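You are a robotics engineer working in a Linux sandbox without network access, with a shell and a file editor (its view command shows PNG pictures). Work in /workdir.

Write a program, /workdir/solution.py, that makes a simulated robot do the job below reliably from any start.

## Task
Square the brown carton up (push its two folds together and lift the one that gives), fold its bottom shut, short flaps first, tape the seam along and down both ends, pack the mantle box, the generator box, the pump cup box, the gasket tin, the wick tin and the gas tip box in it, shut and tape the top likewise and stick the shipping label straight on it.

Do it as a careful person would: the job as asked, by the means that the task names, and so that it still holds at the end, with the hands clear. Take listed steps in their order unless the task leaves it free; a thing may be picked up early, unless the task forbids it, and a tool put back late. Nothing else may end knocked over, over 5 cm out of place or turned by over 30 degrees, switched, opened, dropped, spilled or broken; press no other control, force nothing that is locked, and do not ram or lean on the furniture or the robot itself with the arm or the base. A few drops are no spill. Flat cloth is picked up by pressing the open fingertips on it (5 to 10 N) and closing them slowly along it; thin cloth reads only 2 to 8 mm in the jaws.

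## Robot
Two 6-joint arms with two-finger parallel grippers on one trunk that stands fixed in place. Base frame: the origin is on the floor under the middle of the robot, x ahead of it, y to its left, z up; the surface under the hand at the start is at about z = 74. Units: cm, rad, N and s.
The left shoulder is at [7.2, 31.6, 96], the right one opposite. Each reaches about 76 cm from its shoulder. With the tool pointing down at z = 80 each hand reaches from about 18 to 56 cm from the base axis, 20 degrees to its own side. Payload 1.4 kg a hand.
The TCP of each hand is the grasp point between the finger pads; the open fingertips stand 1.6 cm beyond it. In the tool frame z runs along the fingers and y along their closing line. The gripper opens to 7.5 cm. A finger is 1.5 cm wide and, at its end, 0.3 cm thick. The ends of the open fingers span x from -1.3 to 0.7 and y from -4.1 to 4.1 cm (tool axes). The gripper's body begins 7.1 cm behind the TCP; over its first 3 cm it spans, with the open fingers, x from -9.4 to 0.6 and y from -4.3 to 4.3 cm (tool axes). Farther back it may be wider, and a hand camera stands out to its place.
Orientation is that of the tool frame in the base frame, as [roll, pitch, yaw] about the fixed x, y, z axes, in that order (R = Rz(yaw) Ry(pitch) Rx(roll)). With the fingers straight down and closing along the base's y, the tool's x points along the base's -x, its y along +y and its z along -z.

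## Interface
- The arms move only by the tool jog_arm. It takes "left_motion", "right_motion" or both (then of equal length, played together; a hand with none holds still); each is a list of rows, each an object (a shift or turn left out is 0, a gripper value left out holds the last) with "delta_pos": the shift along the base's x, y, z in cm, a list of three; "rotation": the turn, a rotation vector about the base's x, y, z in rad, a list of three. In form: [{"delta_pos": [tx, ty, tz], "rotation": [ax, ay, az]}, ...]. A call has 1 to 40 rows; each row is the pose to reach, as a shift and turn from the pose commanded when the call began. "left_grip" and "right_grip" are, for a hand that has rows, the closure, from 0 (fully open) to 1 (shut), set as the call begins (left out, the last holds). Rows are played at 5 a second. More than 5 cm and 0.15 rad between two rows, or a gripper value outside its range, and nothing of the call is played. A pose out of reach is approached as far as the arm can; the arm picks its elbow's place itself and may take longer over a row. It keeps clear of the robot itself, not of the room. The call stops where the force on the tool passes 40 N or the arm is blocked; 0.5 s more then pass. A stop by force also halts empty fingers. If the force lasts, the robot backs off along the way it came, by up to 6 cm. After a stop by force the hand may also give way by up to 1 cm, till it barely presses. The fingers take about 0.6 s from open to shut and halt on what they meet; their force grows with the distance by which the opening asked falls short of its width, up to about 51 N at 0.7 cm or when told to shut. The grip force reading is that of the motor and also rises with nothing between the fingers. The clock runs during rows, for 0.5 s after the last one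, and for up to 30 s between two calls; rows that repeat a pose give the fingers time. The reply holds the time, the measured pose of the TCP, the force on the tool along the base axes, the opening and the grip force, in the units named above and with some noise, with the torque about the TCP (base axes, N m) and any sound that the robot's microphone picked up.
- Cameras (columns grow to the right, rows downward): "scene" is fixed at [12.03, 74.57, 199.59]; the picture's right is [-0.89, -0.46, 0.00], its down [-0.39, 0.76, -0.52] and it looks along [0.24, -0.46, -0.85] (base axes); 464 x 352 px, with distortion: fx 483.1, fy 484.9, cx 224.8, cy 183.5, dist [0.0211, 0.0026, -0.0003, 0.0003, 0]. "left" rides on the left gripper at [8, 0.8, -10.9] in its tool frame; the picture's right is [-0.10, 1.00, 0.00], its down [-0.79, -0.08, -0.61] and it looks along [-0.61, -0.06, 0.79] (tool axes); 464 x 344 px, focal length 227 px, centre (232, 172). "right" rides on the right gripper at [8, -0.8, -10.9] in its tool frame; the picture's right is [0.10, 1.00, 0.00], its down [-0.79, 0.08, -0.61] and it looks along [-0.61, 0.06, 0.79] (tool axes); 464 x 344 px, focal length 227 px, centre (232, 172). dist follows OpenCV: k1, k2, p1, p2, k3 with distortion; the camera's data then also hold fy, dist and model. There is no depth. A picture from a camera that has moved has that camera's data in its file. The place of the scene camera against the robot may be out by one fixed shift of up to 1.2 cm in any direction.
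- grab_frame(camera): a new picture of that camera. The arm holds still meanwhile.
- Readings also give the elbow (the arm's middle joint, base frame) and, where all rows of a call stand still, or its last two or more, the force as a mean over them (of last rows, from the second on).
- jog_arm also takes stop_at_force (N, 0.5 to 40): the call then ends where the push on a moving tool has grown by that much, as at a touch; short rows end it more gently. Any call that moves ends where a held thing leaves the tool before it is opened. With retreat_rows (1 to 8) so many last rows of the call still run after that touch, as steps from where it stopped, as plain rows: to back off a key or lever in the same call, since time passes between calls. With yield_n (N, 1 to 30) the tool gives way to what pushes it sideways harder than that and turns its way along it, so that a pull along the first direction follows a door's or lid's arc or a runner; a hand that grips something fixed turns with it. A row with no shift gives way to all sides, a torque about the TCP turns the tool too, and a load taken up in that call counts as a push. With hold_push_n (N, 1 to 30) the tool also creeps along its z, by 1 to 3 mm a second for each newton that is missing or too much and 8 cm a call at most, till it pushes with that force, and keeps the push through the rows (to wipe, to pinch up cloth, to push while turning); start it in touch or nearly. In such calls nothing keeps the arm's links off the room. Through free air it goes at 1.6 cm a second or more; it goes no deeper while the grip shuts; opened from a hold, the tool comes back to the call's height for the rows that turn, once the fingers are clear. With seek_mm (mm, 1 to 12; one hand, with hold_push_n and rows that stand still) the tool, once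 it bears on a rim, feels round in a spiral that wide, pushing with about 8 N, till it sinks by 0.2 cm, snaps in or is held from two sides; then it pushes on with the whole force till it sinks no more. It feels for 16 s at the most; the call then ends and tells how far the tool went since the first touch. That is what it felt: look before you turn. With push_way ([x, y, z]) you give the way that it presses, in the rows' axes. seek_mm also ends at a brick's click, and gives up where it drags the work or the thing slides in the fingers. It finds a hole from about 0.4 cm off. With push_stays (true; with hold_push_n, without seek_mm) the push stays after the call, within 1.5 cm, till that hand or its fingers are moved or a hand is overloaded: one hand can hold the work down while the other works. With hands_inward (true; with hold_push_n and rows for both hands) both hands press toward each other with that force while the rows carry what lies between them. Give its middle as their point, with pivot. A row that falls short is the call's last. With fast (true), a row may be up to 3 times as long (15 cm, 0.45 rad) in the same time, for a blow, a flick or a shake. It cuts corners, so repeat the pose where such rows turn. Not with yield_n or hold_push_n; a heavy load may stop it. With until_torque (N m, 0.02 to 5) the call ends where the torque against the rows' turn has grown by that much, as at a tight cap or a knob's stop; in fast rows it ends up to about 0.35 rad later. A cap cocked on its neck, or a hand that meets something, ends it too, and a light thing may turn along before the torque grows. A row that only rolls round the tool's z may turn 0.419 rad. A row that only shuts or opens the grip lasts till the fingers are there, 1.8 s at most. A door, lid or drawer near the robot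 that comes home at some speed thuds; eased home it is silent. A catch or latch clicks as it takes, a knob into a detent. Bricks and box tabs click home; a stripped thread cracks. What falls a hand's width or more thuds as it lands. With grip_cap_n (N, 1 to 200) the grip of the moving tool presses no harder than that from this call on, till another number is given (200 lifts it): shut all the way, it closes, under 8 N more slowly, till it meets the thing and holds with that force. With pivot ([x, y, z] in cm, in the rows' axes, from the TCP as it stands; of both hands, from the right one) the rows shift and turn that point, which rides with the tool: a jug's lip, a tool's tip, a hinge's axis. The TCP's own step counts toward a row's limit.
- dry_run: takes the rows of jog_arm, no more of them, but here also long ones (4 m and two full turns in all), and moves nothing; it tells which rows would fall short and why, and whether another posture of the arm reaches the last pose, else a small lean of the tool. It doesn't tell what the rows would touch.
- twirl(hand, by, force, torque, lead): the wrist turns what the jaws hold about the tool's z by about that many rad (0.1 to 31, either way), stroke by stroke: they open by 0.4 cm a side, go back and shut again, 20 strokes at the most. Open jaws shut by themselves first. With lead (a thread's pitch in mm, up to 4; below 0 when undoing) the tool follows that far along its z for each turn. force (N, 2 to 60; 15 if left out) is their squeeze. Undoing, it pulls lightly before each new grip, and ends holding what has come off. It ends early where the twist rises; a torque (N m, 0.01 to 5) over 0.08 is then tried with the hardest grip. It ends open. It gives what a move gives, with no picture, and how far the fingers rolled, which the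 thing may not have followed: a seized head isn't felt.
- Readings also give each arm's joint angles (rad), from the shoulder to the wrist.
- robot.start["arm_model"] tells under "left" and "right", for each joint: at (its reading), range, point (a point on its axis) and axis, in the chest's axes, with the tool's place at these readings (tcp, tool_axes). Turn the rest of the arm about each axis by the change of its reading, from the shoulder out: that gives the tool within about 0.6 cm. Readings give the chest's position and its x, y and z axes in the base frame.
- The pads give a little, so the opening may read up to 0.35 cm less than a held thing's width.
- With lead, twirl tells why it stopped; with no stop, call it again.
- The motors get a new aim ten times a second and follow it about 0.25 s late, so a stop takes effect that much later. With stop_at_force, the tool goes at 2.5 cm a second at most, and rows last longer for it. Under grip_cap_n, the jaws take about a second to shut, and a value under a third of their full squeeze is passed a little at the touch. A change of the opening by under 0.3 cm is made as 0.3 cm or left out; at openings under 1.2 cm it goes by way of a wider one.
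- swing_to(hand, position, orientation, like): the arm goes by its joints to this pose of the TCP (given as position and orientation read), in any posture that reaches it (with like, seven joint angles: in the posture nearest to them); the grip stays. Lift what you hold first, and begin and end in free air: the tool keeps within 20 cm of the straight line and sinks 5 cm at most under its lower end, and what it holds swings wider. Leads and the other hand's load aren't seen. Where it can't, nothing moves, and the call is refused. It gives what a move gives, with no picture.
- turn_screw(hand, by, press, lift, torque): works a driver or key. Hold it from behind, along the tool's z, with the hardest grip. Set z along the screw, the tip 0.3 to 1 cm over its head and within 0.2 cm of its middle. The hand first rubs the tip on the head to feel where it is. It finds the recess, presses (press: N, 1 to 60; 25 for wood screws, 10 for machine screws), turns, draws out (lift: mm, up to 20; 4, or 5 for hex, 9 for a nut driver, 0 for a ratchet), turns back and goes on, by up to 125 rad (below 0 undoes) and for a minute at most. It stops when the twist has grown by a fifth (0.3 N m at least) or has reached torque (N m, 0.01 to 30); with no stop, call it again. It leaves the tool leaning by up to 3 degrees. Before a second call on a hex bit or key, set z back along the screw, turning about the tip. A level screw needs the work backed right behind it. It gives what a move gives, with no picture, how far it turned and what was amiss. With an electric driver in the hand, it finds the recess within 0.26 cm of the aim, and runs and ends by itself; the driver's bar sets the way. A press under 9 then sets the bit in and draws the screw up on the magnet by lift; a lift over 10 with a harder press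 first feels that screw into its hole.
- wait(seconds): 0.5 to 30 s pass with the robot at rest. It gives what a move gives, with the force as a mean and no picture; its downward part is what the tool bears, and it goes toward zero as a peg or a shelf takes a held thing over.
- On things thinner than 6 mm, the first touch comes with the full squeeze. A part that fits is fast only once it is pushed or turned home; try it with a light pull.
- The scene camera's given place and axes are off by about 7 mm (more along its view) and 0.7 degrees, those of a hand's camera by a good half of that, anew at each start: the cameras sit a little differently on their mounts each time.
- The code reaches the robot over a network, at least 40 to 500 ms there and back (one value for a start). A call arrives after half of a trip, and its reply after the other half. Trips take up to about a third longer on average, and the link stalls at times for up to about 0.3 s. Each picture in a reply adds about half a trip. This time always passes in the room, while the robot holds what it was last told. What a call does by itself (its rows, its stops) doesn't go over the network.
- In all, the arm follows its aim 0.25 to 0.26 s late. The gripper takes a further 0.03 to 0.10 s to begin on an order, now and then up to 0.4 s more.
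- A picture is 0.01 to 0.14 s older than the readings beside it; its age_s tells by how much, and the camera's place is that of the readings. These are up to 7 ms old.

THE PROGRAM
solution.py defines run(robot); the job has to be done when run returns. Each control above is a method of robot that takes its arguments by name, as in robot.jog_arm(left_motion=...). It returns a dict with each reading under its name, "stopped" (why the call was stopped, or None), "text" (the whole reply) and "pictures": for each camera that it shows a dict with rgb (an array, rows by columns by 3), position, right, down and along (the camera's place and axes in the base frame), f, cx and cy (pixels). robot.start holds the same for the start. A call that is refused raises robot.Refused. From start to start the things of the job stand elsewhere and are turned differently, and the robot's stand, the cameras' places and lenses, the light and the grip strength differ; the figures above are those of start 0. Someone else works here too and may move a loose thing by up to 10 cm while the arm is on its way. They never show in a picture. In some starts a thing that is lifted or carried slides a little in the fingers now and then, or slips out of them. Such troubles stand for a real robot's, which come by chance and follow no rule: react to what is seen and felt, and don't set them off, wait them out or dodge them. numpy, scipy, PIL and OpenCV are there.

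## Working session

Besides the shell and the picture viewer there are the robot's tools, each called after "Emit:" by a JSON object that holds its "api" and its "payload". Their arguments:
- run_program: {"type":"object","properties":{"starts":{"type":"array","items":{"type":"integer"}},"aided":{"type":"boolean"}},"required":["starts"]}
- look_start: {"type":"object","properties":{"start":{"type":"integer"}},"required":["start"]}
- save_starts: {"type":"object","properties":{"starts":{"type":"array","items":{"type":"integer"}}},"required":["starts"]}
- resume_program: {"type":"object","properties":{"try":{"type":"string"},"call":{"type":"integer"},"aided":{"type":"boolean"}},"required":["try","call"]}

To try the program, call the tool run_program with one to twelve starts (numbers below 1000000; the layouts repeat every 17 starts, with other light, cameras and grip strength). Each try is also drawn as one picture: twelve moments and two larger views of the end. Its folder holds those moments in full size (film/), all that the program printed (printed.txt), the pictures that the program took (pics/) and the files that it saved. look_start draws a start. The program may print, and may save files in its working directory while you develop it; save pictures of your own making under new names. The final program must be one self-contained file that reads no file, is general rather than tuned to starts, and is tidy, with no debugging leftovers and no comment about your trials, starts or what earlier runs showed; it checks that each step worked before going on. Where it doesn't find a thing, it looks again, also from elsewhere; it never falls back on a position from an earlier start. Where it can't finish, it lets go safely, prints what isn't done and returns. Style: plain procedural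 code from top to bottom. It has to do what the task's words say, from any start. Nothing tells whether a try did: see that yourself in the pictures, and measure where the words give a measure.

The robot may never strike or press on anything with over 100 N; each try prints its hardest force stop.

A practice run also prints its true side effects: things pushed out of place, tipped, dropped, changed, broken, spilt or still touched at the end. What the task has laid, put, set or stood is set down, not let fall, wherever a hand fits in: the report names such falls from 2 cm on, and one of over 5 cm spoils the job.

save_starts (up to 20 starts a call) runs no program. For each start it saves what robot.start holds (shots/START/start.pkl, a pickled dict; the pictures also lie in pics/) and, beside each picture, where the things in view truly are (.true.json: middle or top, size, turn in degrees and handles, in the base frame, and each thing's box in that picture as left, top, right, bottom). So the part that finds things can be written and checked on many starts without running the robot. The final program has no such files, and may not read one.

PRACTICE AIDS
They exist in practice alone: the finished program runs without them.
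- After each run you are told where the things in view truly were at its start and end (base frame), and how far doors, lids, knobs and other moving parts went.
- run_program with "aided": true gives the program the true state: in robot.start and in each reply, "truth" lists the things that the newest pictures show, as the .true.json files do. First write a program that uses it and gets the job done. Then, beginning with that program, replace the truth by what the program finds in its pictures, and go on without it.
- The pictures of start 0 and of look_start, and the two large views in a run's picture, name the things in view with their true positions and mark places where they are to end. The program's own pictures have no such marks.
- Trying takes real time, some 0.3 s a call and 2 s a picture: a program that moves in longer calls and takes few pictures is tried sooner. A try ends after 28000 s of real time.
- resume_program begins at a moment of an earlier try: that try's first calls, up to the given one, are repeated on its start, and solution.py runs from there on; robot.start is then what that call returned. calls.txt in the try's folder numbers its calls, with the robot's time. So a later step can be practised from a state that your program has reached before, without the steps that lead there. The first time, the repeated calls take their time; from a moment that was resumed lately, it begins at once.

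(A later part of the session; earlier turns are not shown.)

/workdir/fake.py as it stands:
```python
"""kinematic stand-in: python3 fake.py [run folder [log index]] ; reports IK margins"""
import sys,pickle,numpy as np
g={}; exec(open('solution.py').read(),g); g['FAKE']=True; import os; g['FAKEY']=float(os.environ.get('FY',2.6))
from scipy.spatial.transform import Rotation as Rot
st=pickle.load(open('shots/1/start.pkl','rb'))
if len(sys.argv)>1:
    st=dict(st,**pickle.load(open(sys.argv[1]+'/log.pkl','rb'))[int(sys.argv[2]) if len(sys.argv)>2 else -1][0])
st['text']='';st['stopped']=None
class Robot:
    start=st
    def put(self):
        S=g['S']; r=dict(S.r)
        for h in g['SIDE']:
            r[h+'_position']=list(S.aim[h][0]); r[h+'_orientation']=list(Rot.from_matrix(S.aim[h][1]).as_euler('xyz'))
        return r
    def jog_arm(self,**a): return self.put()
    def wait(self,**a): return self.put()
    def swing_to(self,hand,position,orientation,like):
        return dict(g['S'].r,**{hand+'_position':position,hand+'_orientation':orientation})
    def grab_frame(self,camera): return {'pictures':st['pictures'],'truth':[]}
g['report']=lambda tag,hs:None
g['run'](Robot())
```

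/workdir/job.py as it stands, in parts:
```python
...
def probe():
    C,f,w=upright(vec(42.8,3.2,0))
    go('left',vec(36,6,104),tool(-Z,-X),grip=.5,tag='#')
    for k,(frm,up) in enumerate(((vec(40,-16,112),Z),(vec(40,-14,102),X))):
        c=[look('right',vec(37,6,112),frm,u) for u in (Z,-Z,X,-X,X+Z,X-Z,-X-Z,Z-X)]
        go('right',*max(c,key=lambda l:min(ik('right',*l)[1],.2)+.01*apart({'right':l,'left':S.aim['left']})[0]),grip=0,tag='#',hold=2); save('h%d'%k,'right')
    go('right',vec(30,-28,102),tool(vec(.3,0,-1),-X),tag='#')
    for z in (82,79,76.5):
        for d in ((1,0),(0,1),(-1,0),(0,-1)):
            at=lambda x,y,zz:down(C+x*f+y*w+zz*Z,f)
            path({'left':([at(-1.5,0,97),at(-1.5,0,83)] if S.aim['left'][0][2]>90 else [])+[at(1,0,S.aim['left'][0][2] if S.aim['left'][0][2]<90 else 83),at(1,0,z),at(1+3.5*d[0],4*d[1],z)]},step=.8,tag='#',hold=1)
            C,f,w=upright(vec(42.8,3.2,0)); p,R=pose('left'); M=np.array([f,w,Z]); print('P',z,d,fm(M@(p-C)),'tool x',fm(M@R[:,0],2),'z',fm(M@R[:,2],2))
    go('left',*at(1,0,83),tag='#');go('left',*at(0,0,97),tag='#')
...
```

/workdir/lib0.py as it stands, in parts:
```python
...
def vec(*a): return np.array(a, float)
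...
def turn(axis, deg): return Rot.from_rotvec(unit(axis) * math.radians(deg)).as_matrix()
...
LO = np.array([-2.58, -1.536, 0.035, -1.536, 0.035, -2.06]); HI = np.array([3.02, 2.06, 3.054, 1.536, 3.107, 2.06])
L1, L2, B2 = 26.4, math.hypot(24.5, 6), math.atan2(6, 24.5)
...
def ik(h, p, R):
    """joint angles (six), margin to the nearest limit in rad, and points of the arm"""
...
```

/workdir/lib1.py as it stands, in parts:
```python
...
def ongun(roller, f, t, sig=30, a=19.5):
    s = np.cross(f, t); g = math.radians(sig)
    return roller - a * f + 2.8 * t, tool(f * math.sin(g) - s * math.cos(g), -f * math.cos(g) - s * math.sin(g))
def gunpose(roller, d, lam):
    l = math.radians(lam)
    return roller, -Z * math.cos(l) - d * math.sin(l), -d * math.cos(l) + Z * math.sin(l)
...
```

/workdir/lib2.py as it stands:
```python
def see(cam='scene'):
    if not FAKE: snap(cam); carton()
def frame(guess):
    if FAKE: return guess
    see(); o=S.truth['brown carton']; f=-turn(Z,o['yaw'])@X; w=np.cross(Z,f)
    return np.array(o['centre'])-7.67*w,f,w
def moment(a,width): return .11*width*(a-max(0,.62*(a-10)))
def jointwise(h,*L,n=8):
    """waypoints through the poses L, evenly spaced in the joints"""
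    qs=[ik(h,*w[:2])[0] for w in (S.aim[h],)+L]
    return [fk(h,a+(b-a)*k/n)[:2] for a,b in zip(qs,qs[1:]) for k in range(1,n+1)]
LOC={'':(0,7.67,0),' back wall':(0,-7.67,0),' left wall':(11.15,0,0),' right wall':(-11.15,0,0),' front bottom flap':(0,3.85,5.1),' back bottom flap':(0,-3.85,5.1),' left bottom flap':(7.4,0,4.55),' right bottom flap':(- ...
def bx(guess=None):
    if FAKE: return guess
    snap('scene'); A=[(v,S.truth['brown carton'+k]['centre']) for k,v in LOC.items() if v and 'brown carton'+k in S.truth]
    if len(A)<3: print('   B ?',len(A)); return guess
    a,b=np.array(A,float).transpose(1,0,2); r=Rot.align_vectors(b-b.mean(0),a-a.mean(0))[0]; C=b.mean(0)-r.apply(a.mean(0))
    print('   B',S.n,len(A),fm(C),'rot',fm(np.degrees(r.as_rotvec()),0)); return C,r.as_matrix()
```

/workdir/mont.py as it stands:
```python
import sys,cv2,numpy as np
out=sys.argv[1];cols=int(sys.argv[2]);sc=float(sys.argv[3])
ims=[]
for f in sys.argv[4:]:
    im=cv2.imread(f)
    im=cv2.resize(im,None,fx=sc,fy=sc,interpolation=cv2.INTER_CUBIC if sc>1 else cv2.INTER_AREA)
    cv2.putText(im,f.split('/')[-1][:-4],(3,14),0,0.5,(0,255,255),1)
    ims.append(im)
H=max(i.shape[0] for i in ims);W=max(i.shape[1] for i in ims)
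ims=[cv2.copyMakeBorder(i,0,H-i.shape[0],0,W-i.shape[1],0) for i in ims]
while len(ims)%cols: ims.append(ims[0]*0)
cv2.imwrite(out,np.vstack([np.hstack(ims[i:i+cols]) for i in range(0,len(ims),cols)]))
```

```bash
cd /workdir && sed -i "s/go('left',vec(36,6,104),tool(-Z,-X),grip=.5,tag='#')/go('left',*down(vec(36,12,100),X),grip=.5,tag='#')/; s/((vec(40,-16,112),Z),(vec(40,-14,102),X))/((vec(40,-14,112),Z),(vec(24,-10,112),X))/; s/look('right',vec(37,6,112),frm,u)/look('right',vec(37,12,108),frm,u)/" job.py; python3 mk.py runs/098_start1 flip2 | cut -c1-140
```

```text
-- probe 225
CLOSE 1.7 pair 04 call 228 row 12/15 [35.9 11.8 100.7] [31.0 1.7 109.5]
MARGIN 0.07 left # 235 [43.8 -0.8 82.0] [0.63 1.21 0.57 1.35 1.58 0.63]
MARGIN 0.08 left # 240 [47.3 3.2 76.5] [0.53 1.31 0.59 1.23 1.58 0.53]
resume call 225
```

Emit:
{"api": "resume_program", "payload": {"try": "runs/098_start1", "call": 225, "aided": true}}

```text
start 1: the program ran to its end; ended at 539 s after 34 calls; force stops 0; side effects: none; picture: runs/100_start1/film.png
truly, at the start (base frame, cm): brown carton middle [51.4, 10.1, 74.2], turned -88.0 degrees; mantle box middle [43.4, 39.2, 76.7], turned 67.0 degrees; brown carton inside top [46.9, 9.9, 81.8], turned -88.0 degrees; generator box middle [63.7, 32.1, 76.4], turned 68.0 degrees; pump cup box middle [47.1, 49.1, 76.6], turned 72.0 degrees; gasket tin middle [53.0, 35.1, 76.4], turned 67.0 degrees; wick tin middle [56.9, 45.4, 76.8], turned 72.0 degrees; gas tip box middle [67.6, 42.4, 76.5], turned 72.0 degrees; shipping label middle [54.4, -39.9, 82.7], turned -89.0 degrees; brown carton back bottom flap middle [43.0, -5.2, 75.1], turned to 0.0 degrees (shut 90.0, open 0.0); brown carton front bottom flap middle [42.5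, 9.8, 74.2], turned to 0.0 degrees (shut 90.0, open 0.0); brown carton left bottom flap middle [42.8, 13.3, 74.8], turned to 0.0 degrees (shut 90.0, open 0.0); brown carton back wall middle [51.9, -4.9, 75.1], turned to 178.0 degrees (shut 90.0, open 0.0); brown carton left wall middle [51.3, 13.6, 74.8], turned to 2.0 degrees (shut 90.0, open 0.0); brown carton back top flap middle [60.7, -4.7, 75.1], turned to 0.0 degrees (shut 90.0, open 0.0); red tape gun middle [53.5, -24.4, 78.1], turned 1.0 degrees
truly, at the end (base frame, cm): brown carton middle [44.9, 10.8, 79.2], turned 1.0 degrees; mantle box middle [43.4, 39.2, 76.7], turned 67.0 degrees; brown carton inside top [45.1, 3.1, 74.8], turned 1.0 degrees; generator box middle [63.7, 32.1, 76.4], turned 68.0 degrees; pump cup box middle [47.1, 49.1, 76.6], turned 72.0 degrees; gasket tin middle [53.0, 35.1, 76.4], turned 67.0 degrees; wick tin middle [56.9, 45.4, 76.8], turned 72.0 degrees; gas tip box middle [67.6, 42.4, 76.5], turned 72.0 degrees; shipping label middle [54.4, -39.9, 82.7], turned -89.0 degrees; brown carton back top flap middle [45.4, -4.5, 88.1], turned to 0.3 degrees (shut 90.0, open 0.0); brown carton front top flap middle [44.9, 10.9, 88.1], turned to -1.1 degrees (shut 90.0, open 0.0); brown carton left top flap middle [33.9, 2.8, 87.7], turned to -0.9 degrees (shut 90.0, open 0.0); brown carton right top flap middle [56.4, 3.4, 87.7], turned to -0.9 degrees (shut 90.0, open 0.0); brown carton back wall middle [45.4, -4.6, 79.3], turned to 90.5 degrees (shut 90.0, open 0.0); brown carton left wall middle [34.0, 2.8, 79.2], turned to 89.5 degrees (shut 90.0, open 0.0); brown carton right wall middle [56.3, 3.4, 79.2], turned to 89.5 degrees (shut 90.0, open 0.0)
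truly, parts that move: brown carton back bottom flap turns from 90 (shut) to 0 (open) degrees: 0 at the start, 0 to 90.1 on the way, 89.9 at the end; brown carton front bottom flap turns from 90 (shut) to 0 (open) degrees: 0 at the start, 0 to 90.3 on the way, 90.3 at the end; brown carton left bottom flap turns from 90 (shut) to 0 (open) degrees: 0 at the start, 0 to 91.4 on the way, 90.8 at the end; brown carton back wall turns from 90 (shut) to 0 (open) degrees: 178 at the start, 90.5 to 178 on the way, 90.5 at the end; brown carton left wall turns from 90 (shut) to 0 (open) degrees: 2 at the start, 2 to 89.5 on the way, 89.5 at the end; brown carton back top flap turns from 90 (shut) to 0 (open) degrees: 0 at the start, 0 to 0.7 on the way, 0.3 at the end; brown carton front top flap turns from 90 (shut) to 0 (open) degrees: -1.1 at the start, -1.1 to -1.1 on the way, -1.1 at the end; brown carton left top flap turns from 90 (shut) to 0 (open) degrees: 1.3 at the start, -0.9 to 1.3 on the way, -0.9 at the end
-- probe 225
   B 226 4 [42.8 3.2 79.2] rot [1 -180 -0]
   B 235 6 [44.7 3.3 79.2] rot [-1 -180 -0]
P 82 (1, 0) [2.7 -0.4 82.3] tool x [-1.00 -0.03 -0.06] z [0.06 -0.00 -1.00]
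   B 237 7 [44.8 3.8 79.2] rot [-2 -180 -0]
P 82 (0, 1) [0.9 3.2 81.5] tool x [-1.00 -0.02 -0.00] z [0.00 0.01 -1.00]
   B 239 6 [44.7 3.9 79.3] rot [2 180 -0]
P 82 (-1, 0) [-2.5 -0.3 81.6] tool x [-1.00 0.00 0.00] z [-0.00 0.00 -1.00]
   B 241 7 [44.8 2.9 79.2] rot [-3 -180 -0]
P 82 (0, -1) [1.2 -3.3 81.8] tool x [-1.00 -0.02 -0.10] z [0.10 0.00 -1.00]
   B 243 7 [46.1 3.0 79.2] rot [-6 -180 0]
P 79 (1, 0) [3.2 -0.4 78.7] tool x [-0.99 -0.04 -0.14] z [0.14 -0.00 -0.99]
   B 245 7 [46.3 3.6 79.2] rot [7 180 0]
P 79 (0, 1) [0.9 3.1 78.5] tool x [-1.00 -0.02 -0.00] z [0.00 0.00 -1.00]
   B 247 8 [44.1 3.9 79.2] rot [6 180 0]
P 79 (-1, 0) [-0.4 -0.1 78.4] tool x [-1.00 -0.00 0.00] z [-0.01 0.01 -1.00]
   B 249 7 [44.1 2.9 79.2] rot [7 180 0]
P 79 (0, -1) [1.2 -3.2 79.1] tool x [-1.00 -0.02 -0.04] z [0.04 0.00 -1.00]
   B 251 7 [45.7 3.0 79.2] rot [8 180 0]
P 76.5 (1, 0) [3.0 -0.5 76.6] tool x [-0.99 -0.02 -0.10] z [0.10 0.00 -1.00]
   B 253 8 [46.1 5.0 79.2] rot [-8 180 0]
P 76.5 (0, 1) [1.7 1.0 76.7] tool x [-0.98 0.17 -0.04] z [0.04 -0.01 -1.00]
   B 255 8 [44.5 4.6 79.2] rot [-6 180 0]
P 76.5 (-1, 0) [-0.1 -0.4 76.6] tool x [-1.00 -0.03 -0.03] z [0.03 -0.02 -1.00]
   B 257 7 [45.2 3.1 79.2] rot [2 -180 -1]
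P 76.5 (0, -1) [1.1 -3.0 76.9] tool x [-1.00 -0.05 -0.03] z [0.04 -0.01 -1.00]
```

```bash
cd /workdir && R=$(ls -d runs/* | tail -1); python3 mont.py v/m.png 2 1.5 $R/h0.png $R/h1.png
```

```text
(no output)
```

View /workdir/v/m.png

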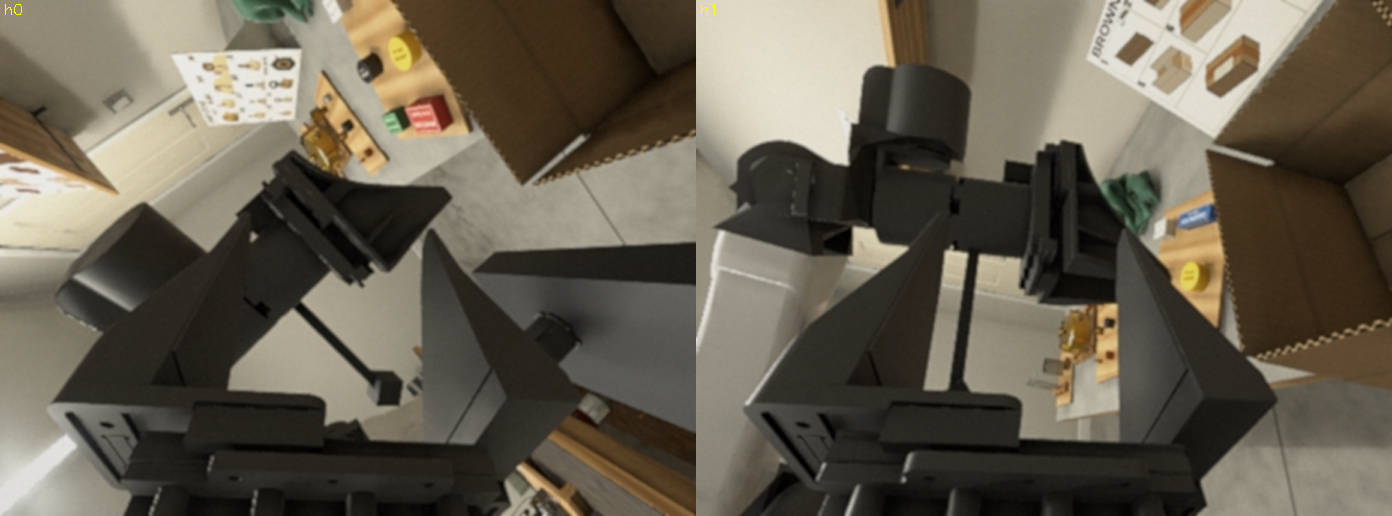

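```bash
cd /workdir; cat > an18.py <<'E'
exec(open('lib0.py').read()); exec(open('lib1.py').read())
def marg(p,R):
    q,m,J=ik('right',p,R); D=np.linalg.norm(J[2]-J[0]); w=J[3]
    L=[*(q-LO),*(HI-q),(L1+L2-D)/12,q[4]-.25]
    k=int(np.argmin(L)); return L[k],k
K=[(12.7,-4.5,10),(12.7,0,12),(-12.7,-4.5,50),(-12.7,-4.5,27)]
for sig in (28,35,42):
 for zt in (92.4,85):
  for yc in (-5,-8):
    res=[]
    for xc in np.arange(38,53,1.):
      for yaw in range(-2,18,2):
        f=turn(Z,yaw)@X
        ms=[max(marg(*ongun(*gunpose(vec(xc,yc,zt+z)+x*f,turn(Z,a)@-f,lam),sig,18.7)) for a in (-4,0,4)) for x,z,lam in K]
        res.append((round(min(ms)[0],2),xc,yaw,' '.join('%.2f/%d'%m for m in ms)))
    res.sort(reverse=True); print(sig,zt,yc,res[0],[r[:3] for r in res[1:40] if r[0]>.04 and r[1]==max(k[1] for k in res if k[0]>.04)][:2])
E
python3 an18.py
```

```text
28 92.4 -5 (np.float64(0.19), np.float64(39.0), 10, '0.25/11 0.23/12 0.19/8 0.27/11') [(np.float64(0.05), np.float64(46.0), 0)]
28 92.4 -8 (np.float64(0.2), np.float64(41.0), 6, '0.27/13 0.20/12 0.21/8 0.28/13') [(np.float64(0.1), np.float64(46.0), -2)]
28 85 -5 (np.float64(0.1), np.float64(41.0), 14, '0.25/13 0.21/12 0.10/13 0.26/13') [(np.float64(0.05), np.float64(49.0), 0)]
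28 85 -8 (np.float64(0.11), np.float64(38.0), 16, '0.24/13 0.23/13 0.11/13 0.19/13') [(np.float64(0.05), np.float64(50.0), -2)]
35 92.4 -5 (np.float64(0.21), np.float64(38.0), 10, '0.27/11 0.21/12 0.22/8 0.37/11') [(np.float64(0.1), np.float64(43.0), 2)]
35 92.4 -8 (np.float64(0.26), np.float64(38.0), 8, '0.32/11 0.27/12 0.26/1 0.36/11') [(np.float64(0.08), np.float64(45.0), -2)]
35 85 -5 (np.float64(0.11), np.float64(41.0), 16, '0.16/12 0.11/12 0.13/8 0.36/13') [(np.float64(0.05), np.float64(43.0), 12)]
35 85 -8 (np.float64(0.15), np.float64(38.0), 16, '0.36/13 0.34/12 0.15/13 0.31/13') [(np.float64(0.05), np.float64(45.0), 8)]
42 92.4 -5 (np.float64(0.13), np.float64(38.0), 10, '0.25/12 0.13/12 0.19/1 0.32/11') [(np.float64(0.06), np.float64(41.0), 4)]
42 92.4 -8 (np.float64(0.16), np.float64(40.0), 4, '0.25/11 0.16/12 0.17/1 0.27/11') [(np.float64(0.05), np.float64(44.0), -2)]
42 85 -5 (np.float64(0.08), np.float64(40.0), 16, '0.21/12 0.14/12 0.08/8 0.47/13') [(np.float64(0.05), np.float64(42.0), 14)]
42 85 -8 (np.float64(0.18), np.float64(39.0), 16, '0.30/12 0.23/12 0.18/8 0.43/8') [(np.float64(0.06), np.float64(43.0), 10)]
```

```bash
cd /workdir; ls; wc -l lib0.py lib1.py lib2.py job.py mk.py
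```

```text
__pycache__
an1.py
an10.py
an11.py
an12.py
an13.py
an14.py
an15.py
an16.py
an17.py
an18.py
an2.py
an3.py
an4.py
an5.py
an6.py
an7.py
an8.py
an9.py
dry2.pkl
e1.png
e1.py
e10.py
e11.py
e12.py
e13.py
e14.py
e15.py
e16.py
e17.py
e2.png
e2.py
e20.py
e3.py
e30.png
e4.py
e45.png
e5.py
e6.py
e60.png
e7.py
e8.py
e9.py
fake.py
h.png
h0.png
h1.png
job.py
job_a.py
kin.py
lay.py
lg.py
lib0.py
lib1.py
lib2.py
mk.py
mk.sh
mont.py
pics
runs
shots
solution.py
start0
t0.png
t1.png
t2.png
t3.png
v
warp.py
   87 lib0.py
  136 lib1.py
   18 lib2.py
  311 job.py
   23 mk.py
  575 total
```

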